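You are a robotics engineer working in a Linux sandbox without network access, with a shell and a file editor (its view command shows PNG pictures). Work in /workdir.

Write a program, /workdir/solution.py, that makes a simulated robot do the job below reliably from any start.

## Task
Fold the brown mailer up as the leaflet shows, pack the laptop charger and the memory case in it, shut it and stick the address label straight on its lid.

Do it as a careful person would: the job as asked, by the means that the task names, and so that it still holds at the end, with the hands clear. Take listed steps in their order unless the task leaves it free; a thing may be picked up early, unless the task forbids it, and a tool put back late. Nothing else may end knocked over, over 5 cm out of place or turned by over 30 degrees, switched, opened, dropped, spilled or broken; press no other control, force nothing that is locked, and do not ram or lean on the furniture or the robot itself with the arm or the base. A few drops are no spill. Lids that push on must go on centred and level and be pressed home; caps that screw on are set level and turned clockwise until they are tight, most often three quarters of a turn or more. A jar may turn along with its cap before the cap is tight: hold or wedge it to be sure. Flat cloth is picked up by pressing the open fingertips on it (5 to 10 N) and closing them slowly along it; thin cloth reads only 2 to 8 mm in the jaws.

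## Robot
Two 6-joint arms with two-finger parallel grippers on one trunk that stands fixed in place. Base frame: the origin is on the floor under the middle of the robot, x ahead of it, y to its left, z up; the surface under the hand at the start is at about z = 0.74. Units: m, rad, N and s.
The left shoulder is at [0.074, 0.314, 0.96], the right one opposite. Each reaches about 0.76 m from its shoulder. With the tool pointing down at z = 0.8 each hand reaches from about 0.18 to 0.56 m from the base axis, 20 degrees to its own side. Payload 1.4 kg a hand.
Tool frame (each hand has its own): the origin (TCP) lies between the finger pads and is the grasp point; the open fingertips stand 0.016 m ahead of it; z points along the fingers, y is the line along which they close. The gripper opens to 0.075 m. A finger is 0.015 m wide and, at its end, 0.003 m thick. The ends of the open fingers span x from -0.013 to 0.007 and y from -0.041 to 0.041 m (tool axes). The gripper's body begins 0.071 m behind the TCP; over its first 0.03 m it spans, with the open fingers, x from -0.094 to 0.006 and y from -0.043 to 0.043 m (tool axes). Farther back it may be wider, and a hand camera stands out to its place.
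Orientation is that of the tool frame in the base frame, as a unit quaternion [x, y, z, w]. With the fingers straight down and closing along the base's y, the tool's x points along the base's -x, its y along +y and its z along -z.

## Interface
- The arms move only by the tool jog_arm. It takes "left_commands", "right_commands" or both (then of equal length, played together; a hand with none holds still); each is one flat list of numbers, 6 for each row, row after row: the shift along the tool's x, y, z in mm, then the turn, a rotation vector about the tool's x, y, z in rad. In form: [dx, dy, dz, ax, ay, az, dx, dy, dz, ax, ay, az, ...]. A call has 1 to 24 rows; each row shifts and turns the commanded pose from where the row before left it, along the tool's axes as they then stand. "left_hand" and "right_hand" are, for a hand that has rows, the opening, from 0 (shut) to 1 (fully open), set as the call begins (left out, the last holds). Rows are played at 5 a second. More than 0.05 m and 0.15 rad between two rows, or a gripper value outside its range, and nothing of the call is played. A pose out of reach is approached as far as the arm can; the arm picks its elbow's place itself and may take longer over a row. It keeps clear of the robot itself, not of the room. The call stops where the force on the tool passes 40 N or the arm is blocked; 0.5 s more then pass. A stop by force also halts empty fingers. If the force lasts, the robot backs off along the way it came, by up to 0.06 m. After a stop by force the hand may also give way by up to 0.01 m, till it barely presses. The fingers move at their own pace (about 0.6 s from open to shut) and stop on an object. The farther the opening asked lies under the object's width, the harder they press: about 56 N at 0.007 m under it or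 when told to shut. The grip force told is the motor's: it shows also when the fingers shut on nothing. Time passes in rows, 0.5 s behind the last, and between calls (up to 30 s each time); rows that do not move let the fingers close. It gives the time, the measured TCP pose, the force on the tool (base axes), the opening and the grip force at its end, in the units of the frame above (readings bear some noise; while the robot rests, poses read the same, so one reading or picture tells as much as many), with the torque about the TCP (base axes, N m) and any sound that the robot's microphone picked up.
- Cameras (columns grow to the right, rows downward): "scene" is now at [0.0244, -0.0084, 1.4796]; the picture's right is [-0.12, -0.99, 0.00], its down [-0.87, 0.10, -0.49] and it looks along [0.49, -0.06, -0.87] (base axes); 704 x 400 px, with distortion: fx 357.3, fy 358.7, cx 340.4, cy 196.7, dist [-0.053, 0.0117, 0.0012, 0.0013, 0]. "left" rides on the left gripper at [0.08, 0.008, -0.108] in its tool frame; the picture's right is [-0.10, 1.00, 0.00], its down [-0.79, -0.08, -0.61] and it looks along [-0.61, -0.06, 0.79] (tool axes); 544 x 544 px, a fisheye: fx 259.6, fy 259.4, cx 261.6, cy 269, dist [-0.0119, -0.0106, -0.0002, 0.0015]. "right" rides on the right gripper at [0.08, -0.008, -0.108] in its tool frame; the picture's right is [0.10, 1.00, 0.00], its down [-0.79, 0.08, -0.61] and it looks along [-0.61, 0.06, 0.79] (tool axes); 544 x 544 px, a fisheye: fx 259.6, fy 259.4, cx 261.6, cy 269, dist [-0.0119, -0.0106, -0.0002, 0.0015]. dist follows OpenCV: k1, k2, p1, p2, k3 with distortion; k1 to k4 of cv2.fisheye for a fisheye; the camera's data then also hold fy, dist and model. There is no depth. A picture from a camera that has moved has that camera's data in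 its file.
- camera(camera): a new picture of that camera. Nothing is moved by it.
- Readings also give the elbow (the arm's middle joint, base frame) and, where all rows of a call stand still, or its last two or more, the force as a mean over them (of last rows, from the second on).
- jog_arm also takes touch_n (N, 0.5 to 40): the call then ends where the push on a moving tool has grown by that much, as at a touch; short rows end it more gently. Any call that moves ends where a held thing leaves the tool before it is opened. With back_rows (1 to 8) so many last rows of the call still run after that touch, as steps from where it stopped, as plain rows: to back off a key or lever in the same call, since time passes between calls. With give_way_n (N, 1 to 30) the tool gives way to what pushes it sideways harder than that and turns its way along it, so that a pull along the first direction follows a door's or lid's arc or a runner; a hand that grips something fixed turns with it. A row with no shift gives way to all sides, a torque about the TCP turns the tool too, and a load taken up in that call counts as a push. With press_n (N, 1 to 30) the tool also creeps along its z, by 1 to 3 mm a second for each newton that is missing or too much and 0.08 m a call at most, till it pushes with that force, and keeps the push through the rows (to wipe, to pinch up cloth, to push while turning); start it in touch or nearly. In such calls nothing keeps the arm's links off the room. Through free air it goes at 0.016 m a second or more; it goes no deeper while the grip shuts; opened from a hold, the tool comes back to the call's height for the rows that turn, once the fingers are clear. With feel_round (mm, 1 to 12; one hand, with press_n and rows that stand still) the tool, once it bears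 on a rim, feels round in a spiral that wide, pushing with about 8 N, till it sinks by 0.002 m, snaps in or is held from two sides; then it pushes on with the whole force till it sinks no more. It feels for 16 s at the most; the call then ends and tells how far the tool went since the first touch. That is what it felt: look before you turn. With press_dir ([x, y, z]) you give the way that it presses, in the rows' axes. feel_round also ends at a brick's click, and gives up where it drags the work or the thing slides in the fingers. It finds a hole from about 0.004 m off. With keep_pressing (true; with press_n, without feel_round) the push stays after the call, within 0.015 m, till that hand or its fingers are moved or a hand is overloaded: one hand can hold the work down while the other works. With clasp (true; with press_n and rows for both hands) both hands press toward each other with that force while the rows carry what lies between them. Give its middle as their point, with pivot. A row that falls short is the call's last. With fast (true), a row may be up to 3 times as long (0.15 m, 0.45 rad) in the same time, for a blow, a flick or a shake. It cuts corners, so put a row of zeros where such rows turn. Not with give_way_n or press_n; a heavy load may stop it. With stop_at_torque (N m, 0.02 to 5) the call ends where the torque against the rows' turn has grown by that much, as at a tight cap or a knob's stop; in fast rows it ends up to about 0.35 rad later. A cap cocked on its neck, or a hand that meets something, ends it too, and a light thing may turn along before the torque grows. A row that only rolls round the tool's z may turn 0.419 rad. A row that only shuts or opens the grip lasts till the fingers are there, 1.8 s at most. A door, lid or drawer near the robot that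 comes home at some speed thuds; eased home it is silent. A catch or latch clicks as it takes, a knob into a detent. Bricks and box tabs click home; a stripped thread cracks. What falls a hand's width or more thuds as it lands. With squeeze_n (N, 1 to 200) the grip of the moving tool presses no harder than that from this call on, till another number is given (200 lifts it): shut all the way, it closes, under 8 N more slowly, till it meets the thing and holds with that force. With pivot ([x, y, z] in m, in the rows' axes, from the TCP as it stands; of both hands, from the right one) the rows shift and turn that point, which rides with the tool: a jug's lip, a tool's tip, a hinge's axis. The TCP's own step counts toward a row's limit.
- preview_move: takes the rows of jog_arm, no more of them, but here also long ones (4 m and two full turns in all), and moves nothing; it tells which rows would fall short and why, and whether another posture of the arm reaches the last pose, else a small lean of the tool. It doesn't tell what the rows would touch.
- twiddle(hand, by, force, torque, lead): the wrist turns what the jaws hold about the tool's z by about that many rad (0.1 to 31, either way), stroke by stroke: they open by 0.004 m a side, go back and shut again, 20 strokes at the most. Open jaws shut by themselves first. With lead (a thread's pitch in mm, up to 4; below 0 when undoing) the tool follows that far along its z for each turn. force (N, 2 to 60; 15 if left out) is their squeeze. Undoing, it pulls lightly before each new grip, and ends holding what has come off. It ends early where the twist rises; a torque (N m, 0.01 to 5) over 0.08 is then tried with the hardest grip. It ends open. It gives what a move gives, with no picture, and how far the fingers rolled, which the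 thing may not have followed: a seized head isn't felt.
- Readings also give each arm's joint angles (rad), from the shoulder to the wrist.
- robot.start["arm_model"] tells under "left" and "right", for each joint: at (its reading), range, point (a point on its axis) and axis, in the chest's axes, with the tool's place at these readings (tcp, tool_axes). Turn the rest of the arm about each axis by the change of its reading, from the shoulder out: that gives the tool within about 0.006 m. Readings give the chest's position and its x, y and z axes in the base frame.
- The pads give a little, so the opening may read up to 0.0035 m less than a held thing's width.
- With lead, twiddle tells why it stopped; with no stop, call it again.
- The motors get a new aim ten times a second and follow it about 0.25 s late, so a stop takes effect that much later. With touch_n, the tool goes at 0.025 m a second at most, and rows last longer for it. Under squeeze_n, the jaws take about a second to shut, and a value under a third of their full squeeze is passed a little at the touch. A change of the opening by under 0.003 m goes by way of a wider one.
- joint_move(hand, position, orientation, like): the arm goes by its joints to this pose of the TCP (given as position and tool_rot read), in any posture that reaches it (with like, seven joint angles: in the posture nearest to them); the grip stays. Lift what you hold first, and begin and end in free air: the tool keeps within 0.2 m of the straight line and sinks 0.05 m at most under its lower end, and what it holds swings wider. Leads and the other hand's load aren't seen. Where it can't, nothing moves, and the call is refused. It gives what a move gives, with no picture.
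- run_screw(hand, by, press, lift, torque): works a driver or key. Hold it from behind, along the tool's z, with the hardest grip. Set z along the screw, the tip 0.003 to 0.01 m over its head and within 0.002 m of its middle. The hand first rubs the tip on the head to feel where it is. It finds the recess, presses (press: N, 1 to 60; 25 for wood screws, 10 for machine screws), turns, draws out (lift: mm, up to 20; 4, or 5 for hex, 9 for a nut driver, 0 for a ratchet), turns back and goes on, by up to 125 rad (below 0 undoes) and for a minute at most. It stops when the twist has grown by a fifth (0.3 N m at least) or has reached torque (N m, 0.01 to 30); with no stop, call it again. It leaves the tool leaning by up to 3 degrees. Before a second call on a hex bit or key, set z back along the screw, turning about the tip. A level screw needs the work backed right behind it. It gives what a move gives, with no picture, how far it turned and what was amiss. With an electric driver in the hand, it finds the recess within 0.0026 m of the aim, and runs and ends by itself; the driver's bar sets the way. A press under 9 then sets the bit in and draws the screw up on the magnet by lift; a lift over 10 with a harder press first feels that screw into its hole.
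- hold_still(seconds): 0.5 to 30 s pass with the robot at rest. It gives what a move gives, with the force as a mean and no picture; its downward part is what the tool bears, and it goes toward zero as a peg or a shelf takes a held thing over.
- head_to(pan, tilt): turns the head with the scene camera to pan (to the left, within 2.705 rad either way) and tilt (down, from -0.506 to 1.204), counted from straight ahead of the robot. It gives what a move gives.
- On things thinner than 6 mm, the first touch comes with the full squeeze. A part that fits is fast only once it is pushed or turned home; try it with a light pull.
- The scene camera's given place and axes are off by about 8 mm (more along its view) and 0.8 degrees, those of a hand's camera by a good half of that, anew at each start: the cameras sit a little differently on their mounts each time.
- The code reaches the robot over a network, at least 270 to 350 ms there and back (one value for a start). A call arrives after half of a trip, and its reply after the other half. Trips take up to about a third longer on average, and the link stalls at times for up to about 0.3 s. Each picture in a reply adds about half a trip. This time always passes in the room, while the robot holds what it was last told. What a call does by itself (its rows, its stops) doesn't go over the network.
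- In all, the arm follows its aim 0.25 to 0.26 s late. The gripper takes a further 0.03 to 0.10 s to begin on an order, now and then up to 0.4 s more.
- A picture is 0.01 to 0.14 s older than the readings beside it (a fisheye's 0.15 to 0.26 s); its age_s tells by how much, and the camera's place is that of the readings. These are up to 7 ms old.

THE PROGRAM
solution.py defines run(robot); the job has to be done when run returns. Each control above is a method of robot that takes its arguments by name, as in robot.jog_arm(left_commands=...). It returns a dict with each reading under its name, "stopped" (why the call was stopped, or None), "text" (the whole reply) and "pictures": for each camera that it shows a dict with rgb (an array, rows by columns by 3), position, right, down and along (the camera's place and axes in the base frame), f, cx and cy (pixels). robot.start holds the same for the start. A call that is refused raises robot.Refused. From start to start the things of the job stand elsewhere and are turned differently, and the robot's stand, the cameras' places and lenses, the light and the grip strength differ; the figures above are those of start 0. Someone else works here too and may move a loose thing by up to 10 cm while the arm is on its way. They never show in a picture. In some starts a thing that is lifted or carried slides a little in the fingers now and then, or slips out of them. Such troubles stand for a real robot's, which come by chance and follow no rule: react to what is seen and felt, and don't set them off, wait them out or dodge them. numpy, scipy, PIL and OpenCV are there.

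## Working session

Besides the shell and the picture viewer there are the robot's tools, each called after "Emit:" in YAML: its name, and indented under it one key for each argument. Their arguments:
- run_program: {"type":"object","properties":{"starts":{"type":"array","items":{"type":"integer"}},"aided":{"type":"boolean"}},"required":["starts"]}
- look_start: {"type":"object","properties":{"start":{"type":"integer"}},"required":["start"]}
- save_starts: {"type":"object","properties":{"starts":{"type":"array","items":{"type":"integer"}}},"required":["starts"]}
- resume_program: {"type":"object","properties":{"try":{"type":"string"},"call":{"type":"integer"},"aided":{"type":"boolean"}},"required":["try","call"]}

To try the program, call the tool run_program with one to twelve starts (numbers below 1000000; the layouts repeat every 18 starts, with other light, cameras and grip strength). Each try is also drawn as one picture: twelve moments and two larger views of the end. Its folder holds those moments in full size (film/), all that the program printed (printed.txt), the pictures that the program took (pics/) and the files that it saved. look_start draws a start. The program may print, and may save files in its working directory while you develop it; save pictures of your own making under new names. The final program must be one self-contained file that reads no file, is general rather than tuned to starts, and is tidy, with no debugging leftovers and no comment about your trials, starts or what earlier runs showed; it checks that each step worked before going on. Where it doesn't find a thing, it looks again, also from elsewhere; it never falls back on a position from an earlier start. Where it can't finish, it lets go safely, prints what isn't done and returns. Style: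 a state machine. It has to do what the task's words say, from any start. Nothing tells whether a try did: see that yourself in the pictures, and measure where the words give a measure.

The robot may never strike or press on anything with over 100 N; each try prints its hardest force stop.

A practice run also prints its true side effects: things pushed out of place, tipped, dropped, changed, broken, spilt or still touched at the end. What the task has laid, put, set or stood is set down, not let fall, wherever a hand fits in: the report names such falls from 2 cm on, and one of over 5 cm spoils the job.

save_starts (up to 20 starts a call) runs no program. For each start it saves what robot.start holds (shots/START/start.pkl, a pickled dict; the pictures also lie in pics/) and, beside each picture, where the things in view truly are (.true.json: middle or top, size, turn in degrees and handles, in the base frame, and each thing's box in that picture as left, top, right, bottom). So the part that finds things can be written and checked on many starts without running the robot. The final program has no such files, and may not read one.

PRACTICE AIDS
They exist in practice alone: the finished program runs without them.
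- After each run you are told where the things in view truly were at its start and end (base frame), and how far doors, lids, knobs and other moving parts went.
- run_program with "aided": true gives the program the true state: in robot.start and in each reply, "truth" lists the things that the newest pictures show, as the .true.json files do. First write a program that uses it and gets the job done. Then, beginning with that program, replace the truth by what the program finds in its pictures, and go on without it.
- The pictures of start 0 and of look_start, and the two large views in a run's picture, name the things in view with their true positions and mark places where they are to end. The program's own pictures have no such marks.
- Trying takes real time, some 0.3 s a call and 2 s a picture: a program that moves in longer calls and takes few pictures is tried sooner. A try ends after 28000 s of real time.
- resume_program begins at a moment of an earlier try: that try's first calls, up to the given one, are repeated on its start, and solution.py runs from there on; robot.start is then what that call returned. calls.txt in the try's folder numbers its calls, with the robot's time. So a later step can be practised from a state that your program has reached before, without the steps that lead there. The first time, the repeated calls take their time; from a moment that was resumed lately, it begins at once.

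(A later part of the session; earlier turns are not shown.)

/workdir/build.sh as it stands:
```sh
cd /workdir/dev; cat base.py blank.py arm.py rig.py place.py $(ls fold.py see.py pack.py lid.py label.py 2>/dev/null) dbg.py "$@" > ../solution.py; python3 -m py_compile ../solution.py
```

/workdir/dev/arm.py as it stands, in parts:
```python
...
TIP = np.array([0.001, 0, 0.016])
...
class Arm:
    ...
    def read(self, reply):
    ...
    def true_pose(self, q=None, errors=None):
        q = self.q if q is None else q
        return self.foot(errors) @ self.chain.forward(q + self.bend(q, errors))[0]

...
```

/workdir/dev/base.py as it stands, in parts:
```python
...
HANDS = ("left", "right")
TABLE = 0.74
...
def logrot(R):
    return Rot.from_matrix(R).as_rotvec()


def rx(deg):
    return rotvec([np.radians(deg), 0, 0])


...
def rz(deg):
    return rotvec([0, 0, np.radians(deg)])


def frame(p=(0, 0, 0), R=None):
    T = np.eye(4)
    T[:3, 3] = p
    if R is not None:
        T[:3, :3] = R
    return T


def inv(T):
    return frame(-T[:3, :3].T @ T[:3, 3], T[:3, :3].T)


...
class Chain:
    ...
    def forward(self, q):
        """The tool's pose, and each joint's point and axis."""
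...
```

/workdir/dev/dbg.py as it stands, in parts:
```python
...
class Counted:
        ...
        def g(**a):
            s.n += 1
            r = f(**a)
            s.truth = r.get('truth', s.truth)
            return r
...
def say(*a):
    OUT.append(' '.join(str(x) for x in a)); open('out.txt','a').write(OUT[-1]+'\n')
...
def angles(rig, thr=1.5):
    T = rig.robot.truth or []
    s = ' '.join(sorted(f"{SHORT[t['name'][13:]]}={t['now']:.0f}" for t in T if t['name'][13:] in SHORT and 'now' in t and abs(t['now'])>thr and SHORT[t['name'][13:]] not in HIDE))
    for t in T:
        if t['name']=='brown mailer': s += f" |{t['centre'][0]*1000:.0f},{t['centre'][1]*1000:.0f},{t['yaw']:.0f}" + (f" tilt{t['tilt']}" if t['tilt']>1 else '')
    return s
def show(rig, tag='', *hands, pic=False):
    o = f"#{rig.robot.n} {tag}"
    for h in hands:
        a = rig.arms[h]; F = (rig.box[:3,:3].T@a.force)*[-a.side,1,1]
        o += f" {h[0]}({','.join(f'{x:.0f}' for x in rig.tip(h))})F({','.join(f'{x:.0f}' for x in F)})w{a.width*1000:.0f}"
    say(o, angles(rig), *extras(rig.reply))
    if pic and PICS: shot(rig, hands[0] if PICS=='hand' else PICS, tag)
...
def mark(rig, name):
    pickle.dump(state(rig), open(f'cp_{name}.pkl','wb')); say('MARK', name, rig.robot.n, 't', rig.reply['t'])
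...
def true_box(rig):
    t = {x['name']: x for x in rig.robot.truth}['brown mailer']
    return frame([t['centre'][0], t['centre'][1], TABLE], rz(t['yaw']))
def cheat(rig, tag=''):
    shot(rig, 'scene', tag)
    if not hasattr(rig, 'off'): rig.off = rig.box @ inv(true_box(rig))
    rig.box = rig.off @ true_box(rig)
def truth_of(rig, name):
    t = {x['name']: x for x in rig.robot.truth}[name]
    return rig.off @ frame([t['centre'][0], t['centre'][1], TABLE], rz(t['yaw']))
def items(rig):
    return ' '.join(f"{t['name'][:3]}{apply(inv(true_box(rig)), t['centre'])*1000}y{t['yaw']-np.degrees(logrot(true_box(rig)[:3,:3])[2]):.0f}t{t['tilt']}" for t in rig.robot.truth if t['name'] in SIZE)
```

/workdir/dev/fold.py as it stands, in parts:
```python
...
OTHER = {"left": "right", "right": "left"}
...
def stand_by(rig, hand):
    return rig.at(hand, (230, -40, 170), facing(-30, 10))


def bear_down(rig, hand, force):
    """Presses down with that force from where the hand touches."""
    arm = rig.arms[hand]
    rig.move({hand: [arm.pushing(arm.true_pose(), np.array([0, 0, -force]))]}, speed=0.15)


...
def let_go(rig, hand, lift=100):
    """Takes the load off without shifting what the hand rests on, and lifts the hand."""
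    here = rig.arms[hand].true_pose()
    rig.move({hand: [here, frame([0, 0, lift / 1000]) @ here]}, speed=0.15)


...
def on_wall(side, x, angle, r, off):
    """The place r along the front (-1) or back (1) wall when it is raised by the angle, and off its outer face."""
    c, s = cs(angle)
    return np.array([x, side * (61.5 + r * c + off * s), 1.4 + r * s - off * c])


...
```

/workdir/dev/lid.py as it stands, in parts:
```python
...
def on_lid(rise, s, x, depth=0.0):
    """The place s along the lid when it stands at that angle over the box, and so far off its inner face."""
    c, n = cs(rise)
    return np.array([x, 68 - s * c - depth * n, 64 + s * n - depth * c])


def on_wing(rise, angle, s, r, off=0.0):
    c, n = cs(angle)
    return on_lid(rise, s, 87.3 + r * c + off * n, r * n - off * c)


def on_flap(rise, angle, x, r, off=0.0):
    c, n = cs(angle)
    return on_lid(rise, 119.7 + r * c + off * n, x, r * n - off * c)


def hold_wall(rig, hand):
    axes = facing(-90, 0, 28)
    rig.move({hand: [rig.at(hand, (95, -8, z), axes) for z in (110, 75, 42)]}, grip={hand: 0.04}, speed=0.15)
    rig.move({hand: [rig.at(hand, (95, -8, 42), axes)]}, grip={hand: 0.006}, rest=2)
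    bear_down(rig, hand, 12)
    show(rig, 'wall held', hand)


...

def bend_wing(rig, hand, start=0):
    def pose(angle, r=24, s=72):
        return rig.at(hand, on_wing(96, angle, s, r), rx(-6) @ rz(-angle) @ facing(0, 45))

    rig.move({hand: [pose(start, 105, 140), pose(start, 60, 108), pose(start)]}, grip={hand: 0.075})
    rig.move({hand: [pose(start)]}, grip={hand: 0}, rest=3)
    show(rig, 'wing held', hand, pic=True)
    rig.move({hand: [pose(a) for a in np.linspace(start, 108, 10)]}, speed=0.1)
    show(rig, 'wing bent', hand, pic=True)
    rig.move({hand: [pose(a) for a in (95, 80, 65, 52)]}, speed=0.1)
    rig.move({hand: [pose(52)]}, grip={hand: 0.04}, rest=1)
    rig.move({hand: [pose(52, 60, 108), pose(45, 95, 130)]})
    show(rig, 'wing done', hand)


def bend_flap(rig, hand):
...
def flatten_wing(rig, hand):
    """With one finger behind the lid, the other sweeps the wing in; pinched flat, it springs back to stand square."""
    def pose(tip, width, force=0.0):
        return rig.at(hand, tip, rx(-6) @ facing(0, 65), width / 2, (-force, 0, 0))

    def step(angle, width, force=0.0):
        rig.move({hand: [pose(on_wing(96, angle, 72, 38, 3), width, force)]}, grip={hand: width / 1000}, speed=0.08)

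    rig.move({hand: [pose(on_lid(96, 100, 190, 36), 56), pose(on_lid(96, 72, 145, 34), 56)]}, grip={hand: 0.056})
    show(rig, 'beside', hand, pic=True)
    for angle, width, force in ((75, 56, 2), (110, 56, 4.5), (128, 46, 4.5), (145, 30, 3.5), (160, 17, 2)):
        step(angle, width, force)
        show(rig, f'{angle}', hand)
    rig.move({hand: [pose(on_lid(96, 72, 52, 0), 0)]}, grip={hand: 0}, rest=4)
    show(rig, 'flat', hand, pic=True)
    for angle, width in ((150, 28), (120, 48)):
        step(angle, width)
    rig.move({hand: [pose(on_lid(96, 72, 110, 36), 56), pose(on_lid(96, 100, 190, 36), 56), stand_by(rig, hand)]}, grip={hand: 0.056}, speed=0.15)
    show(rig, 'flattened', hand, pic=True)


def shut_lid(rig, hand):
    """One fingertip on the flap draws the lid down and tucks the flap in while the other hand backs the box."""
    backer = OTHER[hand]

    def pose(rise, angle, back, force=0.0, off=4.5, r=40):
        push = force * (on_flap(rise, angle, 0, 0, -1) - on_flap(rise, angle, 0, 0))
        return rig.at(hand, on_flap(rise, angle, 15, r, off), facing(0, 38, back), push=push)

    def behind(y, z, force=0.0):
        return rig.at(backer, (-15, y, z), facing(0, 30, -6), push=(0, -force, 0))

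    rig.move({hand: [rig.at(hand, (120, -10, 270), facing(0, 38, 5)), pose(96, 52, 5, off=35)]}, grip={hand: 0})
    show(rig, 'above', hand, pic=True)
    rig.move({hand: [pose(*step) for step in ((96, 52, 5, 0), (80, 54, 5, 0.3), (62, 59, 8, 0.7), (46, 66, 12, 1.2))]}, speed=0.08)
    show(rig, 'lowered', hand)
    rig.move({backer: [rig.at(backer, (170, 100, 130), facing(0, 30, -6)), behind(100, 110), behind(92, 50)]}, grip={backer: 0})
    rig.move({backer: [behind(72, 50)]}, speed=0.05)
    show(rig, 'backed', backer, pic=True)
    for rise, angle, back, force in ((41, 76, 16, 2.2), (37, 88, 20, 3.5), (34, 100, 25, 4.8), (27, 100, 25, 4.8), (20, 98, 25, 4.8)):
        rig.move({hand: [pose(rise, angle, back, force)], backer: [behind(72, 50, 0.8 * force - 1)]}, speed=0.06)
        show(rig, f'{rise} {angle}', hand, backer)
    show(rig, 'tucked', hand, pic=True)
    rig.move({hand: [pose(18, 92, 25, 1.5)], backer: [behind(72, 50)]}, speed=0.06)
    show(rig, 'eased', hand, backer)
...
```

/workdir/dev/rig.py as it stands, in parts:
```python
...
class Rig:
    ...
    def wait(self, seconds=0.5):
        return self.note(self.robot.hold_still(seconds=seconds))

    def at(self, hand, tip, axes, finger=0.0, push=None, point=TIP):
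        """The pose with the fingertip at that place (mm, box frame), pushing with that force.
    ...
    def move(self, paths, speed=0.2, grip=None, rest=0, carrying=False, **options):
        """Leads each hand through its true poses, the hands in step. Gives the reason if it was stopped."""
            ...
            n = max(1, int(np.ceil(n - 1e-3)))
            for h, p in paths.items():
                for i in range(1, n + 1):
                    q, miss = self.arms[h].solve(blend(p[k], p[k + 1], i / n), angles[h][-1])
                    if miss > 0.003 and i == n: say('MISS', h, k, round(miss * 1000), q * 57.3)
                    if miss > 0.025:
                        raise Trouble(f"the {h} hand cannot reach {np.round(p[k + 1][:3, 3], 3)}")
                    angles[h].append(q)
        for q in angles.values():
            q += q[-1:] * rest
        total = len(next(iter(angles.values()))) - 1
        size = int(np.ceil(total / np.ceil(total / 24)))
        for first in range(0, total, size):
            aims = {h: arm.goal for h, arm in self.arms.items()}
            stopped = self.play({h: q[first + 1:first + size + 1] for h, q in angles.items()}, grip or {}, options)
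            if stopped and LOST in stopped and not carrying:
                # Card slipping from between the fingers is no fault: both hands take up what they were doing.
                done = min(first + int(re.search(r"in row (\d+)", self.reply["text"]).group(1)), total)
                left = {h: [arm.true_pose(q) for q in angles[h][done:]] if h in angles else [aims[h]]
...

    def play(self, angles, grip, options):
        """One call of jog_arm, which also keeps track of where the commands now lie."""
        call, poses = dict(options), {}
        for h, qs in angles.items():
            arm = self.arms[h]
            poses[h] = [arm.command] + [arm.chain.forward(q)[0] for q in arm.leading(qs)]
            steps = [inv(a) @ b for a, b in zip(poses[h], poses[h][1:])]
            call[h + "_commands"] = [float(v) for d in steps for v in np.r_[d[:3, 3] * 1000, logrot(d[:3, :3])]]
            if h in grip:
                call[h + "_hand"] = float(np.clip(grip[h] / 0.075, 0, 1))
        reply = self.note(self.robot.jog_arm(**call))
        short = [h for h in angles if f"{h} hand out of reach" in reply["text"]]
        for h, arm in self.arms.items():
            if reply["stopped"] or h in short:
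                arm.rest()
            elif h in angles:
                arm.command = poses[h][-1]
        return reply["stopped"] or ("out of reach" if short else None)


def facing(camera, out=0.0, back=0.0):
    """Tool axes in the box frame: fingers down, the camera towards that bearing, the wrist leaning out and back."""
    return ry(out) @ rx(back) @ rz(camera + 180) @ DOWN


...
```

```bash
cd /workdir; python - <<'E'
s=open('dev/rig.py').read()
s=s.replace('''        for q in angles.values():
            q += q[-1:] * rest
''','''        angles = self.smoothed(angles, rest)
''')
s=s.replace('''    def play(self, angles''','''    def smoothed(self, angles, rest):
        """The rows of angles with long steps split up, and rows at rest added."""
        rows = {h: q[:1] for h, q in angles.items()}
        for steps in zip(*(zip(q, q[1:]) for q in angles.values())):
            gaps = [inv(self.arms[h].chain.forward(a)[0]) @ self.arms[h].chain.forward(b)[0] for h, (a, b) in zip(angles, steps)]
            n = 1 + int(max(max(np.linalg.norm(g[:3, 3]) / 0.04, np.linalg.norm(logrot(g[:3, :3])) / 0.12) for g in gaps))
            for h, (a, b) in zip(angles, steps):
                rows[h] += list(np.linspace(a, b, n + 1)[1:])
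        return {h: q + q[-1:] * rest for h, q in rows.items()}

    def play(self, angles''')
open('dev/rig.py','w').write(s)
s=open('dev/lid.py').read()
a=s.index('def hold_wall'); b=s.index('def bend_wing')
s=s[:a]+'''def by_wall(rig, hand, z):
    return rig.at(hand, on_wall(-1, 58, 85, z, 0), rx(5) @ facing(0, 30))


def hold_wall(rig, hand, goal=None):
    """Pinches the front wall, slides the box to the goal and presses it to the table."""
    rig.move({hand: [by_wall(rig, hand, z) for z in (115, 75, 44)]}, grip={hand: 0.036}, speed=0.15)
    rig.move({hand: [by_wall(rig, hand, 44)]}, grip={hand: 0}, rest=2)
    if goal is not None:
        rig.box = goal
        rig.move({hand: [by_wall(rig, hand, 44)]}, speed=0.05)
    bear_down(rig, hand, 12)
    show(rig, 'wall held', hand)


def release_wall(rig, hand):
    rig.move({hand: [rig.arms[hand].true_pose()]})
    rig.move({hand: [rig.arms[hand].true_pose()]}, grip={hand: 0.03}, rest=1)
    rig.move({hand: [by_wall(rig, hand, 80), by_wall(rig, hand, 115), stand_by(rig, hand)]})


'''+s[b:]
s=s.replace('''def shut_lid''','''def bend_lid(rig, hand):
    """Creases the lid's hinge, so that the lid leans over the box by itself."""
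    def pose(rise, s=104, force=0.0):
        return rig.at(hand, on_lid(rise, s, 15, -6), facing(0, 38, 0), push=force * (on_lid(rise, 0, 0, 1) - on_lid(rise, 0, 0)))

    rig.move({hand: [rig.at(hand, (150, 20, 260), facing(0, 38)), pose(100, 190), pose(114, 150), pose(116)]}, grip={hand: 0})
    show(rig, 'behind', hand, pic=True)
    rig.move({hand: [pose(a, force=(100 - a) / 50) for a in (100, 85, 70, 55, 40, 28)]}, speed=0.08)
    show(rig, 'lid bent', hand, pic=True)
    rig.move({hand: [pose(a) for a in (45, 60, 75, 88)] + [pose(85, 170), rig.at(hand, (150, 0, 240), facing(0, 38)), stand_by(rig, hand)]}, speed=0.15)
    show(rig, 'lid done', hand, pic=True)


def shut_lid''')
s=s.replace('''[rig.at(hand, (120, -10, 270), facing(0, 38, 5)), pose(96, 52, 5, off=35)]''','''[rig.at(hand, (150, -20, 240), facing(0, 38, 5)), pose(68, 50, 8, off=40)]''')
s=s.replace('''((96, 52, 5, 0), (80, 54, 5, 0.3), (62, 59, 8, 0.7), (46, 66, 12, 1.2))''','''((68, 50, 8, 0), (58, 55, 10, 0.5), (46, 64, 12, 1.2))''')
s=s.replace('''[rig.at(backer, (170, 100, 130), facing(0, 30, -6)), behind(100, 110), behind(92, 50)]''','''[rig.at(backer, (170, 85, 130), facing(0, 35)), behind(95, 110), behind(90, 50)]''').replace("facing(0, 30, -6), push","facing(0, 35, -4), push")
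open('dev/lid.py','w').write(s)
E
cat > dev/exp8.py <<'E'
RESUME = '/workdir/runs/045_start16/cp_packed.pkl'; PICS=None
def go(rig):
    L, R = HANDS
    hold_wall(rig,R,frame([0.355,-0.01,TABLE],rz(-90))); cheat(rig, 'moved'); show(rig); bend_wing(rig,L,20); flatten_wing(rig,L); release_wall(rig,R); cheat(rig, 'lw'); show(rig)
    hold_wall(rig,L); bend_wing(rig,R); flatten_wing(rig,R); bend_flap(rig,R); release_wall(rig,L); cheat(rig, 'flat'); show(rig); mark(rig, 'flat')
    bend_lid(rig,R); cheat(rig, 'lid'); show(rig); mark(rig, 'lid')
    shut_lid(rig,L); cheat(rig, 'shut'); show(rig); mark(rig, 'shut')
    rig.wait(20); cheat(rig, 'later'); show(rig)
HIDE = [a+b for a in 'lr' for b in ('fe','be','o','t','i')]
E
sed -i "s/^        show(rig, f'{angle}', hand)//" dev/lid.py; ./build.sh exp8.py
```

```text
(no output)
```

Emit:
resume_program:
  try: "045_start16"
  call: 257
  aided: true

```text
start 16: the program ran to its end; ended at 724 s after 79 calls; force stops 1, the hardest at 40 N; side effects: none; picture: runs/047_start16/film.png
truly, at the start (base frame, m): brown mailer middle [0.334, -0.023, 0.741], turned -93.0 degrees; laptop charger middle [0.292, 0.352, 0.751], turned -82.0 degrees; brown mailer inside top [0.338, -0.023, 0.743], turned -93.0 degrees; memory case middle [0.493, 0.331, 0.748], turned -21.0 degrees; address label middle [0.476, -0.287, 0.815], turned -76.0 degrees; new keyboard middle [0.41, -0.565, 0.751], turned 0.0 degrees; retaining cap middle [0.431, -0.696, 0.767], turned -90.0 degrees; brown mailer left inner wall middle [0.345, 0.176, 0.741], turned to 0.0 degrees (shut 90.0, open 0.0); brown mailer left front ear middle [0.249, 0.104, 0.741], turned to -0.0 degrees (shut 90.0, open 0.0); brown mailer left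 wall top middle [0.343, 0.142, 0.741], turned to 0.0 degrees (shut 90.0, open 0.0); brown mailer left outer wall middle [0.341, 0.107, 0.741], turned to 0.0 degrees (shut 90.0, open 0.0); label feeder middle [0.501, -0.281, 0.777], turned -76.0 degrees; steel bracket middle [0.475, -0.707, 0.765], turned -90.0 degrees; retaining cap middle [0.519, -0.696, 0.767], turned -90.0 degrees; brown mailer right inner wall middle [0.323, -0.222, 0.741], turned to 0.0 degrees (shut 90.0, open 0.0); brown mailer left back ear middle [0.432, 0.094, 0.741], turned to 0.0 degrees (shut 90.0, open 0.0)
truly, at the end (base frame, m): brown mailer middle [0.26, 0.088, 0.741], turned -111.0 degrees; laptop charger middle [0.278, 0.103, 0.754], turned 71.0 degrees; brown mailer inside top [0.263, 0.086, 0.743], turned -111.0 degrees; memory case middle [0.223, 0.086, 0.751], turned 71.0 degrees; address label middle [0.476, -0.287, 0.815], turned -76.0 degrees; brown mailer left lid wing middle [0.351, 0.169, 0.866], turned to 26.6 degrees (shut 90.0, open 0.0); brown mailer left wall top middle [0.293, 0.177, 0.805], turned to 82.8 degrees (shut 90.0, open 0.0); brown mailer right lid wing middle [0.272, -0.03, 0.866], turned to 38.0 degrees (shut 90.0, open 0.0); brown mailer left outer wall middle [0.294, 0.18, 0.773], turned to 89.6 degrees (shut 90.0, open 0.0); brown mailer left inner wall middle [0.292, 0.173, 0.774], turned to 96.5 degrees (shut 90.0, open 0.0); brown mailer left front ear middle [0.258, 0.19, 0.774], turned to 89.5 degrees (shut 90.0, open 0.0); brown mailer tuck flap middle [0.306, 0.07, 0.943], turned to 50.7 degrees (shut 90.0, open 0.0); brown mailer lid middle [0.323, 0.064, 0.864], turned to 0.2 degrees (shut 90.0, open 0.0); brown mailer right wall top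 middle [0.226, -0.001, 0.805], turned to 80.4 degrees (shut 90.0, open 0.0); brown mailer right outer wall middle [0.225, -0.004, 0.773], turned to 89.6 degrees (shut 90.0, open 0.0); brown mailer right back ear middle [0.259, -0.014, 0.773], turned to 89.5 degrees (shut 90.0, open 0.0)
truly, parts that move: brown mailer left inner wall turns from 90 (shut) to 0 (open) degrees: 0 at the start, 0 to 96.5 on the way, 96.5 at the end; brown mailer left front ear turns from 90 (shut) to 0 (open) degrees: -0 at the start, -0 to 89.5 on the way, 89.5 at the end; brown mailer left wall top turns from 90 (shut) to 0 (open) degrees: 0 at the start, 0 to 83.4 on the way, 82.8 at the end; brown mailer left outer wall turns from 90 (shut) to 0 (open) degrees: 0 at the start, 0 to 89.6 on the way, 89.6 at the end; brown mailer right inner wall turns from 90 (shut) to 0 (open) degrees: 0 at the start, 0 to 98.8 on the way, 98.8 at the end; brown mailer left back ear turns from 90 (shut) to 0 (open) degrees: 0 at the start, 0 to 89.5 on the way, 89.5 at the end; brown mailer left lid wing turns from 90 (shut) to 0 (open) degrees: 19.9 at the start, 6.2 to 108.4 on the way, 26.6 at the end; brown mailer right lid wing turns from 90 (shut) to 0 (open) degrees: 0.1 at the start, -0.3 to 107.3 on the way, 38 at the end
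```

```bash
cd /workdir; cat $(ls -d runs/* | tail -1)/out.txt
```

```text
#261 wall held r(61,-63,44)F(1,-0,14)w2 B=84 F=84 lw=20 |349,-9,-90
#262  B=84 F=84 lw=20 |349,-9,-90
#264 wing held l(110,65,132)F(0,-0,1)w2 F=84 lw=20 |349,-9,-90
#265 wing bent l(80,51,134)F(7,-3,-1)w2 F=84 L=2 T=-4 lw=108 |350,-9,-90
#268 wing done l(152,13,198)F(0,-0,-1)w40 B=84 F=84 lw=52 |350,-10,-90
#269 beside l(144,70,134)F(2,2,-0)w56 F=84 lw=52 |350,-10,-90
#275 flat l(51,76,136)F(-1,-1,2)w2 F=84 lw=6 |350,-10,-90
#278 flattened l(231,-42,172)F(-1,4,0)w56 B=84 F=84 L=-4 |350,-9,-90
#282  lw=26 |349,-10,-90
#285 wall held l(63,-67,40)F(2,-2,15)w3 B=84 F=84 L=-4 lw=26 |348,-10,-90
#287 wing held r(114,75,135)F(-0,0,0)w2 F=84 |349,-10,-90
#289 wing bent r(79,51,137)F(1,1,-1)w2 F=84 rw=107 |349,-11,-90
#292 wing done r(155,16,201)F(-1,-1,-1)w40 B=84 F=84 lw=26 rw=52 |349,-11,-90
#293 beside r(145,68,133)F(1,3,0)w56 F=84 rw=52 |349,-11,-90
#299 flat r(49,76,140)F(-1,-1,2)w2 F=84 rw=6 |349,-11,-90
#302 flattened r(229,-39,170)F(1,2,-0)w56 B=84 F=84 L=-4 lw=26 rw=25 |349,-11,-90
#304 flap held r(48,83,212)F(-0,0,1)w2 B=84 F=84 lw=26 rw=25 |349,-11,-90
MISS right 9 7 [ 30.9  28.  155.9 -85.7  72.5 -88.1]
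#306 flap bent r(47,79,178)F(1,-2,1)w2 B=84 F=84 L=-10 T=101 rw=25 |351,-10,-89
#309 flap done r(230,-41,171)F(1,-4,-1)w40 B=84 F=84 L=-7 lw=26 |351,-11,-89
#313  lw=26 rw=25 |351,-12,-89
MARK flat 313 t 655.0
#314 behind r(14,119,155)F(-3,9,1)w0 B=84 L=-7 T=52 lw=26 rw=25 |351,-12,-89
#315 lid bent r(14,-18,123)F(-0,6,3)w0 B=87 L=9 T=51 lw=26 rw=26 |271,6,-110
#316 lid done r(230,-38,169)F(-0,2,1)w0 T=51 lw=26 rw=26 |271,6,-110
#317  T=51 lw=26 rw=26 |271,6,-110
MARK lid 317 t 668.0
#318 above l(10,-5,221)F(2,-3,-1)w0 B=87 F=84 L=2 T=51 lw=26 rw=26 |271,6,-110
#319 lowered l(16,-58,138)F(0,1,0)w0 F=84 L=2 T=51 lw=26 rw=26 |271,6,-110
#321 backed r(-44,95,95)F(3,3,11)w0 B=87 F=84 L=4 T=51 rw=26 |280,83,-100
#322 41 76 l(19,-56,122)F(-2,4,0)w0 r(-44,88,94)F(4,2,15)w0 B=87 F=84 L=6 T=51 rw=26 |280,84,-100
#323 37 88 l(20,-51,108)F(-0,1,1)w0 r(-24,66,58)F(-1,1,1)w0 B=87 F=84 L=7 T=51 rw=26 |268,86,-105
#324 34 100 l(20,-40,101)F(0,2,1)w0 r(-15,60,51)F(1,1,1)w0 B=87 F=84 L=6 T=51 rw=26 |264,86,-108
#325 27 100 l(20,-39,89)F(-1,3,0)w0 r(-15,60,51)F(-1,-0,1)w0 B=87 F=84 L=6 T=51 rw=26 |264,86,-108
#326 20 98 l(19,-41,75)F(3,-3,1)w0 r(-15,60,51)F(-1,2,-0)w0 B=87 F=84 L=6 T=51 rw=26 |264,86,-108
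#326 tucked l(19,-41,75)F(3,-3,1)w0 B=87 F=84 L=6 T=51 rw=26 |264,86,-108
#327 eased l(16,-56,66)F(-0,-1,-2)w0 r(-17,76,55)F(2,-2,1)w0 B=87 F=84 L=2 rw=26 |264,86,-108
MARK tucked 327 t 688.6
#329 pressing r(44,-7,86)F(1,2,3)w0 l(16,-57,65)F(1,-0,0)w0 B=87 F=84 L=4 T=51 rw=68 |258,86,-111
#331 shut r(55,-12,53)F(1,0,4)w0 B=87 L=4 lw=27 rw=74 |259,87,-111
#333 off r(177,-29,153)F(-0,0,-0)w0 T=51 lw=27 rw=38 |260,88,-111 right hand out of reach, approached as far as the arm can: r
#334  T=51 lw=27 rw=38 |260,88,-111 right hand out of reach, approached as far as the arm can: r
MARK shut 334 t 702.2
#336  T=51 lw=27 rw=38 |260,88,-111
```

```bash
cd /workdir; python - <<'E'
s=open('dev/lid.py').read()
s=s.replace('''    def step(angle, width, force=0.0):
        rig.move({hand: [pose(on_wing(96, angle, 72, 38, 3), width, force)]}''','''    rise = rig.rise

    def step(angle, width, force=0.0, r=38):
        rig.move({hand: [pose(on_wing(rise, angle, 72, r, 3), width, force)]}''')
s=s.replace('''[pose(on_lid(96, 100, 190, 36), 56), pose(on_lid(96, 72, 145, 34), 56)]''','''[pose(on_lid(rise, 100, 190, 26), 56), pose(on_lid(rise, 72, 150, 22), 56)]''')
s=s.replace('''    for angle, width, force in ((75, 56, 2), (110, 56, 4.5), (128, 46, 4.5), (145, 30, 3.5), (160, 17, 2)):
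        step(angle, width, force)

''','''    step(55, 56, 0, 28)
    step(85, 56, 3, 32)
    show(rig, 'square', hand)
    for angle, width, force in ((110, 56, 4.5), (128, 46, 4.5), (145, 30, 3.5), (160, 17, 2)):
        step(angle, width, force)
''')
s=s.replace("pose(on_lid(96, 72, 52, 0), 0)","pose(on_lid(rise, 72, 52, 0), 0)").replace("pose(on_lid(96, 72, 110, 36), 56), pose(on_lid(96, 100, 190, 36), 56)","pose(on_lid(rise, 72, 110, 36), 56), pose(on_lid(rise, 100, 190, 36), 56)")
s=s[:s.index('def bend_lid')]+'''def hold_rim(rig, hand):
    """Both fingertips press on the top of a side wall, with the whole hand clear of the lid's way."""
    def pose(z, push=None):
        return rig.at(hand, (96, -8, z), facing(0, 52), push=push, point=TIP + [0.005, 0, 0])

    rig.move({hand: [pose(100)]}, grip={hand: 0.07})
    rig.move({hand: [pose(z) for z in (78, 72, 68, 65, 63)]}, speed=0.1)
    show(rig, 'rim', hand, pic=True)
    bear_down(rig, hand, 18)
    show(rig, 'rim held', hand, pic=True)


def bend_lid(rig, hand):
    """Creases the lid's hinge, so that the lid leans over the box by itself."""
    def pose(rise, s=104, force=0.0):
        return rig.at(hand, on_lid(rise, s, -10, -6), facing(0, 38, 0), push=force * (on_lid(rise, 0, 0, 1) - on_lid(rise, 0, 0)))

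    rig.move({hand: [rig.at(hand, (150, 20, 260), facing(0, 38)), pose(100, 190), pose(114, 150), pose(116)]}, grip={hand: 0})
    show(rig, 'behind', hand, pic=True)
    rig.move({hand: [pose(a, force=(100 - a) / 40) for a in (100, 85, 70)]}, speed=0.08)
    show(rig, 'lid 70', hand, OTHER[hand])
    rig.move({hand: [pose(a, force=(100 - a) / 40) for a in (55, 40, 28)]}, speed=0.08)
    show(rig, 'lid bent', hand, OTHER[hand], pic=True)
    rig.move({hand: [pose(a) for a in (45, 60, 75, 88)] + [pose(85, 170)]}, speed=0.15)
    show(rig, 'lid done', hand, pic=True)


def tuck_flap(rig, hand):
    """One fingertip on the flap draws the lid down and tucks the flap in behind the front wall."""
    def pose(rise, angle, back, force=0.0, off=4.5, r=34):
        push = force * (on_flap(rise, angle, 0, 0, -1) - on_flap(rise, angle, 0, 0))
        return rig.at(hand, on_flap(rise, angle, -20, r, off), facing(0, 38, back), push=push)

    rig.move({hand: [pose(rig.rise, 50, 8, off=40)]}, grip={hand: 0})
    show(rig, 'above', hand, pic=True)
    rig.move({hand: [pose(*step) for step in ((rig.rise, 50, 8, 0), (58, 55, 10, 0.5), (46, 64, 12, 1.4))]}, speed=0.08)
    show(rig, 'lowered', hand)
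    for step in ((41, 76, 16, 2.6), (37, 88, 20, 4), (34, 100, 25, 5.5), (27, 100, 25, 5.5), (21, 98, 25, 5.5), (16, 96, 25, 5)):
        rig.move({hand: [pose(*step)]}, speed=0.06)
        show(rig, f'{step[:2]}', hand, OTHER[hand])
    mark(rig, 'tucked')
    rig.move({hand: [pose(15, 88, 25, 0), pose(15, 80, 25, 0, 10)]}, speed=0.06)
    show(rig, 'eased', hand, pic=True)


def press_lid(rig, hand):
    def pose(rise, off=3, force=0):
        return rig.at(hand, on_lid(rise, 95, 0, -off), facing(0, 35, 0), push=(0, 0, -force))

    rig.move({hand: [rig.at(hand, (0, -85, 130), facing(0, 38, 15)), pose(22, 25)]}, speed=0.12)
    show(rig, 'over', hand, pic=True)
    rig.move({hand: [pose(20), pose(12, 3, 3), pose(6, 3, 5), pose(0, 3, 8)]}, speed=0.06, rest=3)
    show(rig, 'shut', hand, pic=True)
    let_go(rig, hand, 60)
    show(rig, 'off', hand, pic=True)
'''
open('dev/lid.py','w').write(s)
s=open('dev/dbg.py').read()
s=s.replace('''    rig.box = rig.off @ true_box(rig)
''','''    rig.box = rig.off @ true_box(rig)
    now = {t['name'][13:]: t.get('now') for t in rig.robot.truth}
    rig.rise = 180 - (now.get('lid') or 0) - (now.get('back wall') or 84)
''')
open('dev/dbg.py','w').write(s)
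E
cat > dev/exp8.py <<'E'
RESUME = '/workdir/runs/045_start16/cp_packed.pkl'; PICS=None
def go(rig):
    L, R = HANDS
    hold_wall(rig,R,frame([0.355,-0.01,TABLE],rz(-90))); cheat(rig, 'moved'); show(rig); bend_wing(rig,L,20); cheat(rig); say(rig.rise); flatten_wing(rig,L); release_wall(rig,R); cheat(rig, 'lw'); show(rig)
    hold_wall(rig,L); bend_wing(rig,R); cheat(rig); say(rig.rise); flatten_wing(rig,R); bend_flap(rig,R); release_wall(rig,L); cheat(rig, 'flat'); show(rig); mark(rig, 'flat')
    hold_rim(rig,L); bend_lid(rig,R); cheat(rig, 'lid'); show(rig); mark(rig, 'lid')
    tuck_flap(rig,R); press_lid(rig,R); cheat(rig, 'shut'); show(rig); mark(rig, 'shut')
    let_go(rig,L,60); rig.move({h: [stand_by(rig, h)] for h in HANDS})
    rig.wait(20); cheat(rig, 'later'); show(rig)
HIDE = [a+b for a in 'lr' for b in ('fe','be','o','t','i')]
E
./build.sh exp8.py
```

```text
(no output)
```

Emit:
resume_program:
  try: "045_start16"
  call: 257
  aided: true

```text
start 16: the program ran to its end; ended at 723 s after 85 calls; force stops 0; side effects: none; picture: runs/048_start16/film.png
truly, at the start (base frame, m): brown mailer middle [0.334, -0.023, 0.741], turned -93.0 degrees; laptop charger middle [0.292, 0.352, 0.751], turned -82.0 degrees; brown mailer inside top [0.338, -0.023, 0.743], turned -93.0 degrees; memory case middle [0.493, 0.331, 0.748], turned -21.0 degrees; address label middle [0.476, -0.287, 0.815], turned -76.0 degrees; new keyboard middle [0.41, -0.565, 0.751], turned 0.0 degrees; retaining cap middle [0.431, -0.696, 0.767], turned -90.0 degrees; brown mailer left inner wall middle [0.345, 0.176, 0.741], turned to 0.0 degrees (shut 90.0, open 0.0); brown mailer left front ear middle [0.249, 0.104, 0.741], turned to -0.0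 degrees (shut 90.0, open 0.0); brown mailer left wall top middle [0.343, 0.142, 0.741], turned to 0.0 degrees (shut 90.0, open 0.0); brown mailer left outer wall middle [0.341, 0.107, 0.741], turned to 0.0 degrees (shut 90.0, open 0.0); label feeder middle [0.501, -0.281, 0.777], turned -76.0 degrees; steel bracket middle [0.475, -0.707, 0.765], turned -90.0 degrees; retaining cap middle [0.519, -0.696, 0.767], turned -90.0 degrees; brown mailer right inner wall middle [0.323, -0.222, 0.741], turned to 0.0 degrees (shut 90.0, open 0.0); brown mailer left back ear middle [0.432, 0.094, 0.741], turned to 0.0 degrees (shut 90.0, open 0.0)
truly, at the end (base frame, m): brown mailer middle [0.354, -0.012, 0.741], turned -90.0 degrees; laptop charger middle [0.365, 0.01, 0.754], turned 91.0 degrees; brown mailer inside top [0.358, -0.012, 0.743], turned -90.0 degrees; memory case middle [0.321, -0.024, 0.751], turned 91.0 degrees; address label middle [0.476, -0.287, 0.815], turned -76.0 degrees; brown mailer right lid wing middle [0.383, -0.097, 0.857], turned to 93.2 degrees (shut 90.0, open 0.0); brown mailer left lid wing middle [0.384, 0.074, 0.857], turned to 93.5 degrees (shut 90.0, open 0.0); brown mailer right wall top middle [0.353, -0.107, 0.805], turned to 80.3 degrees (shut 90.0, open 0.0); brown mailer left wall top middle [0.354, 0.084, 0.805], turned to 82.9 degrees (shut 90.0, open 0.0); brown mailer right front ear middle [0.317, -0.107, 0.774], turned to 89.5 degrees (shut 90.0, open 0.0); brown mailer left front ear middle [0.317, 0.084, 0.774], turned to 89.5 degrees (shut 90.0, open 0.0); brown mailer right outer wall middle [0.353, -0.11, 0.773], turned to 89.6 degrees (shut 90.0, open 0.0); brown mailer left outer wall middle [0.354, 0.087, 0.773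], turned to 89.6 degrees (shut 90.0, open 0.0); brown mailer right inner wall middle [0.353, -0.103, 0.775], turned to 98.9 degrees (shut 90.0, open 0.0); brown mailer left inner wall middle [0.354, 0.08, 0.774], turned to 96.4 degrees (shut 90.0, open 0.0); brown mailer right back ear middle [0.391, -0.107, 0.774], turned to 89.5 degrees (shut 90.0, open 0.0)
truly, parts that move: brown mailer left inner wall turns from 90 (shut) to 0 (open) degrees: 0 at the start, 0 to 96.4 on the way, 96.4 at the end; brown mailer left front ear turns from 90 (shut) to 0 (open) degrees: -0 at the start, -0 to 90.1 on the way, 89.5 at the end; brown mailer left wall top turns from 90 (shut) to 0 (open) degrees: 0 at the start, 0 to 83.4 on the way, 82.9 at the end; brown mailer left outer wall turns from 90 (shut) to 0 (open) degrees: 0 at the start, 0 to 90.4 on the way, 89.6 at the end; brown mailer right inner wall turns from 90 (shut) to 0 (open) degrees: 0 at the start, 0 to 98.9 on the way, 98.9 at the end; brown mailer left back ear turns from 90 (shut) to 0 (open) degrees: 0 at the start, 0 to 90.2 on the way, 90.2 at the end; brown mailer left lid wing turns from 90 (shut) to 0 (open) degrees: 19.9 at the start, 19.7 to 172 on the way, 93.5 at the end; brown mailer right lid wing turns from 90 (shut) to 0 (open) degrees: 0.1 at the start, -0.6 to 172 on the way, 93.2 at the end
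```

```bash
cd /workdir; cat $(ls -d runs/* | tail -1)/out.txt
```

```text
#261 wall held r(63,-63,43)F(0,-0,14)w2 B=84 F=84 lw=20 |347,-10,-90
#262  B=84 F=84 lw=20 |347,-10,-90
#264 wing held l(112,65,131)F(-0,-1,1)w2 F=84 lw=20 |348,-10,-90
#265 wing bent l(80,50,133)F(1,2,1)w2 F=84 T=-4 lw=108 |350,-10,-90
#268 wing done l(153,13,198)F(-1,3,0)w40 B=85 F=84 lw=51 |351,-10,-90
94.8
#270 beside l(150,81,135)F(-0,-2,0)w56 B=85 F=84 lw=51 |351,-10,-90
#272 square l(90,70,132)F(2,6,-2)w56 F=84 L=-5 lw=93 |351,-10,-90
#277 flat l(54,72,134)F(0,-2,2)w8 F=84 L=-2 lw=172 |351,-10,-90
#280 flattened l(232,-40,172)F(0,0,-1)w56 B=85 F=84 L=-6 |351,-10,-90
#284  lw=94 |351,-10,-90
#287 wall held l(67,-66,41)F(1,-2,15)w3 B=85 F=84 L=-6 lw=94 |351,-10,-90
#289 wing held r(112,74,131)F(-0,-1,-0)w2 F=84 |351,-11,-90
#291 wing bent r(81,51,134)F(-0,2,-1)w2 F=85 L=-2 rw=107 |351,-11,-91
#294 wing done r(153,15,200)F(-1,1,-0)w40 B=85 F=85 lw=94 rw=52 |351,-11,-91
94.7
#296 beside r(148,79,134)F(2,4,0)w56 F=85 lw=94 rw=52 |351,-11,-91
#298 square r(89,70,136)F(1,-1,-1)w56 F=85 L=-4 rw=92 |351,-11,-91
#303 flat r(51,72,138)F(1,-0,1)w8 F=85 rw=172 |351,-11,-91
#306 flattened r(231,-41,170)F(1,3,-0)w56 B=85 F=85 L=-6 lw=94 |351,-11,-91
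#308 flap held r(51,85,207)F(-0,1,1)w2 B=85 F=85 L=-3 T=2 lw=94 rw=93 |352,-11,-91
MISS right 9 7 [ 31.1  27.9 156.  -85.7  73.8 -87.9]
#310 flap bent r(49,79,178)F(1,-3,1)w2 F=85 L=-10 T=100 lw=94 rw=93 |353,-10,-90
#313 flap done r(231,-39,171)F(-2,2,1)w40 B=85 F=85 L=-7 lw=94 |353,-11,-90
#317  lw=94 rw=93 |353,-11,-90
MARK flat 317 t 659.4
#319 rim l(94,-11,70)F(0,-1,4)w69 B=85 F=85 L=-7 T=51 lw=94 rw=93 |353,-11,-90
#320 rim held l(95,-11,68)F(1,-3,19)w69 B=85 F=85 L=-7 T=51 lw=94 rw=93 |353,-11,-90
#321 behind r(-11,120,154)F(-2,5,1)w0 B=85 F=85 L=-7 T=51 lw=94 rw=93 |353,-11,-90
#322 lid 70 r(-12,55,167)F(-2,9,1)w0 l(95,-12,68)F(2,-1,19)w69 B=86 F=85 L=13 T=51 lw=94 rw=93 |353,-11,-90
#323 lid bent r(-15,-11,123)F(-1,3,1)w0 l(95,-12,68)F(1,-0,18)w70 F=85 L=52 T=51 lw=98 rw=93 |353,-11,-90
#324 lid done r(-12,58,236)F(-2,4,-0)w0 B=91 F=85 L=25 T=51 lw=94 rw=93 |353,-11,-90
#325  B=91 F=85 L=25 T=51 lw=94 rw=93 |353,-11,-90
MARK lid 325 t 676.9
#326 above r(-22,-7,221)F(-1,3,2)w0 B=91 F=85 L=24 T=51 lw=94 rw=93 |353,-11,-90
#327 lowered r(-21,-51,143)F(-2,1,2)w0 B=91 F=85 L=45 T=64 lw=96 rw=93 |353,-11,-90
#328 (41, 76) r(-20,-55,126)F(-0,-1,5)w0 l(95,-11,68)F(1,-1,17)w70 B=91 F=85 L=51 T=74 lw=98 rw=93 |353,-11,-90
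#329 (37, 88) r(-20,-55,113)F(-0,-2,4)w0 l(95,-11,68)F(2,-1,18)w70 B=91 F=85 L=56 T=85 lw=99 rw=93 |353,-11,-90
#330 (34, 100) r(-14,-39,105)F(-0,-0,2)w0 l(95,-11,68)F(1,-2,18)w70 F=85 L=25 T=63 lw=94 rw=93 |353,-11,-90
#331 (27, 100) r(-14,-36,95)F(-1,0,4)w0 l(95,-11,68)F(1,-1,18)w70 F=85 L=24 T=68 lw=94 rw=93 |353,-11,-90
#332 (21, 98) r(-14,-36,84)F(-1,0,3)w0 l(95,-11,68)F(2,-1,18)w70 F=85 L=26 T=77 lw=94 rw=93 |353,-11,-90
#333 (16, 96) r(-14,-40,74)F(1,-1,2)w0 l(95,-11,68)F(2,-1,17)w70 F=85 L=29 T=81 lw=94 rw=93 |353,-11,-90
MARK tucked 333 t 688.0
#334 eased r(-20,-68,71)F(0,1,-2)w0 F=85 L=37 T=65 lw=94 rw=93 |353,-11,-90
#335 over r(2,-18,123)F(2,-7,-0)w0 F=85 L=9 T=97 lw=94 rw=93 |354,-11,-90
#336 shut r(16,-44,45)F(0,-1,2)w0 F=85 lw=94 |354,-11,-90
#337 off r(18,-45,105)F(-0,-1,-2)w0 F=85 L=15 T=50 lw=94 rw=93 |354,-11,-90
#338  F=85 L=15 T=50 lw=94 rw=93 |354,-11,-90
MARK shut 338 t 696.6
#342  lw=94 rw=93 |354,-12,-90
```

```bash
cd /workdir; python - <<'E'
s=open('dev/lid.py').read()
s=s.replace('''off=4.5, r=34):''','''off=4.5, r=44):''').replace("on_flap(rise, angle, -20, r, off), facing(0, 38, back)","on_flap(rise, angle, -20, r, off) - [0, 7, 0], facing(0, 38, back)")
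s=s.replace('''((41, 76, 16, 2.6), (37, 88, 20, 4), (34, 100, 25, 5.5), (27, 100, 25, 5.5), (21, 98, 25, 5.5), (16, 96, 25, 5))''','''((41, 76, 16, 2.0), (37, 88, 20, 3), (34, 96, 25, 3.6), (32, 101, 25, 4), (27, 101, 25, 4), (22, 101, 25, 4), (18, 100, 25, 4))''')
s=s.replace("pose(15, 88, 25, 0), pose(15, 80, 25, 0, 10)","pose(19, 96, 25, 0), pose(21, 90, 25, 0, 10)")
open('dev/lid.py','w').write(s)
E
cat > dev/exp8.py <<'E'
RESUME = '/workdir/runs/048_start16/cp_lid.pkl'; PICS='hand'
def go(rig):
    L, R = HANDS
    tuck_flap(rig,R); press_lid(rig,R); cheat(rig, 'shut'); show(rig); mark(rig, 'shut')
    let_go(rig,L,60); rig.move({h: [stand_by(rig, h)] for h in HANDS})
    rig.wait(20); cheat(rig, 'later'); show(rig)
HIDE = [a+b for a in 'lr' for b in ('fe','be','o','t','i')]
E
./build.sh exp8.py
```

```text
(no output)
```

Emit:
resume_program:
  try: "048_start16"
  call: 325
  aided: true

```text
start 16: the program ran to its end; ended at 727 s after 23 calls; force stops 0; side effects: none; picture: runs/049_start16/film.png
truly, at the start (base frame, m): brown mailer middle [0.334, -0.023, 0.741], turned -93.0 degrees; laptop charger middle [0.292, 0.352, 0.751], turned -82.0 degrees; brown mailer inside top [0.338, -0.023, 0.743], turned -93.0 degrees; memory case middle [0.493, 0.331, 0.748], turned -21.0 degrees; address label middle [0.476, -0.287, 0.815], turned -76.0 degrees; new keyboard middle [0.41, -0.565, 0.751], turned 0.0 degrees; retaining cap middle [0.431, -0.696, 0.767], turned -90.0 degrees; brown mailer left inner wall middle [0.345, 0.176, 0.741], turned to 0.0 degrees (shut 90.0, open 0.0); brown mailer left front ear middle [0.249, 0.104, 0.741], turned to -0.0 degrees (shut 90.0, open 0.0); brown mailer left wall top middle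 [0.343, 0.142, 0.741], turned to 0.0 degrees (shut 90.0, open 0.0); brown mailer left outer wall middle [0.341, 0.107, 0.741], turned to 0.0 degrees (shut 90.0, open 0.0); label feeder middle [0.501, -0.281, 0.777], turned -76.0 degrees; steel bracket middle [0.475, -0.707, 0.765], turned -90.0 degrees; retaining cap middle [0.519, -0.696, 0.767], turned -90.0 degrees; brown mailer right inner wall middle [0.323, -0.222, 0.741], turned to 0.0 degrees (shut 90.0, open 0.0); brown mailer left back ear middle [0.432, 0.094, 0.741], turned to 0.0 degrees (shut 90.0, open 0.0)
truly, at the end (base frame, m): brown mailer middle [0.355, -0.012, 0.741], turned -89.0 degrees; laptop charger middle [0.366, 0.01, 0.754], turned 92.0 degrees; brown mailer inside top [0.359, -0.012, 0.743], turned -89.0 degrees; memory case middle [0.323, -0.026, 0.751], turned 92.0 degrees; address label middle [0.476, -0.287, 0.815], turned -76.0 degrees; brown mailer left lid wing middle [0.384, 0.074, 0.857], turned to 93.5 degrees (shut 90.0, open 0.0); brown mailer right lid wing middle [0.385, -0.098, 0.857], turned to 93.2 degrees (shut 90.0, open 0.0); brown mailer left wall top middle [0.354, 0.083, 0.805], turned to 82.8 degrees (shut 90.0, open 0.0); brown mailer right wall top middle [0.356, -0.107, 0.805], turned to 80.3 degrees (shut 90.0, open 0.0); brown mailer right front ear middle [0.319, -0.108, 0.774], turned to 89.5 degrees (shut 90.0, open 0.0); brown mailer left front ear middle [0.317, 0.083, 0.774], turned to 89.5 degrees (shut 90.0, open 0.0); brown mailer left outer wall middle [0.354, 0.086, 0.773], turned to 89.6 degrees (shut 90.0, open 0.0); brown mailer right outer wall middle [0.356, -0.111, 0.773], turned to 89.6 degrees (shut 90.0, open 0.0); brown mailer left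 inner wall middle [0.354, 0.079, 0.774], turned to 96.5 degrees (shut 90.0, open 0.0); brown mailer right inner wall middle [0.356, -0.104, 0.775], turned to 99.0 degrees (shut 90.0, open 0.0); brown mailer right back ear middle [0.393, -0.107, 0.774], turned to 89.5 degrees (shut 90.0, open 0.0)
truly, parts that move: brown mailer left inner wall turns from 90 (shut) to 0 (open) degrees: 0 at the start, 0 to 96.5 on the way, 96.5 at the end; brown mailer left front ear turns from 90 (shut) to 0 (open) degrees: -0 at the start, -0 to 90.1 on the way, 89.5 at the end; brown mailer left wall top turns from 90 (shut) to 0 (open) degrees: 0 at the start, 0 to 83.4 on the way, 82.8 at the end; brown mailer left outer wall turns from 90 (shut) to 0 (open) degrees: 0 at the start, 0 to 90.4 on the way, 89.6 at the end; brown mailer right inner wall turns from 90 (shut) to 0 (open) degrees: 0 at the start, 0 to 99 on the way, 99 at the end; brown mailer left back ear turns from 90 (shut) to 0 (open) degrees: 0 at the start, 0 to 90.1 on the way, 89.5 at the end; brown mailer left lid wing turns from 90 (shut) to 0 (open) degrees: 19.9 at the start, 19.7 to 172 on the way, 93.5 at the end; brown mailer right lid wing turns from 90 (shut) to 0 (open) degrees: 0.1 at the start, -0.6 to 172 on the way, 93.2 at the end
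```

```bash
cd /workdir; cat $(ls -d runs/* | tail -1)/out.txt
```

```text
#326 above r(-20,-27,223)F(-3,5,3)w0 B=91 F=85 L=24 T=51 lw=94 rw=93 |353,-11,-90
#328 lowered r(-21,-65,141)F(1,0,2)w0 B=91 F=85 L=43 T=65 lw=96 rw=93 |353,-11,-90
#329 (41, 76) r(-20,-67,121)F(1,-0,3)w0 l(95,-12,68)F(0,-1,18)w70 B=91 F=85 L=49 T=75 lw=97 rw=93 |353,-11,-90
#330 (37, 88) r(-19,-64,107)F(2,-1,3)w0 l(95,-12,68)F(1,-1,17)w70 B=91 F=85 L=52 T=86 lw=98 rw=93 |353,-11,-90
#331 (34, 96) r(-20,-59,97)F(0,-1,3)w0 l(95,-12,68)F(1,-0,18)w70 B=91 F=85 L=55 T=96 lw=98 rw=93 |353,-11,-90
#332 (32, 101) r(-15,-49,90)F(0,-0,2)w0 l(95,-12,68)F(-0,-1,16)w70 B=91 F=85 L=27 T=63 lw=94 rw=93 |353,-11,-90
#333 (27, 101) r(-17,-48,84)F(-1,1,3)w0 l(95,-12,68)F(0,-2,17)w70 B=91 F=85 L=27 T=70 lw=94 rw=93 |353,-11,-90
#334 (22, 101) r(-16,-48,75)F(1,0,2)w0 l(95,-12,68)F(1,-1,18)w70 B=91 F=85 L=28 T=77 lw=94 rw=93 |353,-11,-90
#335 (18, 100) r(-16,-48,67)F(-1,-2,5)w0 l(95,-12,68)F(1,-1,18)w70 B=91 F=85 L=30 T=82 lw=94 rw=93 |353,-11,-90
MARK tucked 335 t 689.7
#336 eased r(-19,-75,70)F(-2,3,-2)w0 B=91 F=84 L=28 T=53 lw=94 rw=93 |353,-11,-90
#338 over r(3,-18,126)F(1,-4,2)w0 B=84 F=84 L=10 T=95 lw=94 rw=93 |354,-11,-90
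#340 shut r(15,-44,46)F(-0,-2,1)w0 F=84 lw=94 |354,-11,-90
#342 off r(15,-48,106)F(1,-0,-2)w0 F=84 L=12 T=71 lw=94 rw=93 |354,-11,-90
#344  F=84 L=12 T=71 lw=94 rw=93 |354,-11,-90
MARK shut 344 t 699.9
#348  lw=94 rw=93 |355,-12,-89
```

```bash
cd /workdir; python - <<'E'
s=open('dev/lid.py').read()
s=s[:s.index('def tuck_flap')]+'''def tuck_flap(rig, hand):
    """One fingertip bends the flap in behind the front wall while the other bears the lid down."""
    def fingers(rise, angle):
        """The tips' places on the flap and on the lid, whose hinge has come forward with the back wall."""
        return on_flap(rise, angle, -15, 42, 1.5) - [0, 7, 0], on_lid(rise, 70, -15, -1.5) - [0, 7, 0]

    def on_flap_alone(rise, angle, force=0.0, lift=0):
        return rig.at(hand, fingers(rise, angle)[0] + [0, 0, lift], facing(0, 30), 35, (0, 0, -force))

    def astride(rise, angle, force):
        front, rear = fingers(rise, angle)
        width, lean = np.linalg.norm(rear - front), np.degrees(np.arctan2(*(rear - front)[[2, 1]]))
        push = force * (on_flap(rise, angle, 0, 0, -1) - on_flap(rise, angle, 0, 0)) + [0, 0, -1]
        rig.move({hand: [rig.at(hand, front, rx(lean) @ facing(0, 30), width / 2, push)]}, grip={hand: width / 1000}, speed=0.06)
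        show(rig, f'{rise} {angle}', hand, OTHER[hand])

    def on_top(rise, lean, force):
        return rig.at(hand, fingers(rise, 0)[1], rx(lean) @ facing(0, 30), -37.5, (0, 0, -force))

    rig.move({hand: [on_flap_alone(rig.rise, 50, lift=40)]}, grip={hand: 0.07})
    show(rig, 'above', hand, pic=True)
    rig.move({hand: [on_flap_alone(*step) for step in ((rig.rise, 50), (58, 55, 0.5), (46, 64, 1.4))]}, speed=0.08)
    show(rig, 'lowered', hand)
    for step in ((41, 80, 2), (37, 92, 3), (34, 104, 4), (28, 104, 4), (21, 104, 4)):
        astride(*step)
    mark(rig, 'tucked')
    rig.move({hand: [on_top(19, 12, 2.5)]}, grip={hand: 0.066}, speed=0.06)
    show(rig, 'eased', hand, pic=True)
    rig.move({hand: [on_top(15, 3, 3), on_top(8, 0, 4)]}, grip={hand: 0.075}, speed=0.06)
    show(rig, 'down', hand, pic=True)
    rig.move({hand: [on_top(0, 0, 8)]}, speed=0.06, rest=5)
    show(rig, 'shut', hand, pic=True)
    let_go(rig, hand, 60)
    show(rig, 'off', hand, pic=True)
'''
open('dev/lid.py','w').write(s)
E
sed -i 's/ press_lid(rig,R);//' dev/exp8.py
./build.sh exp8.py
```

```text
(no output)
```

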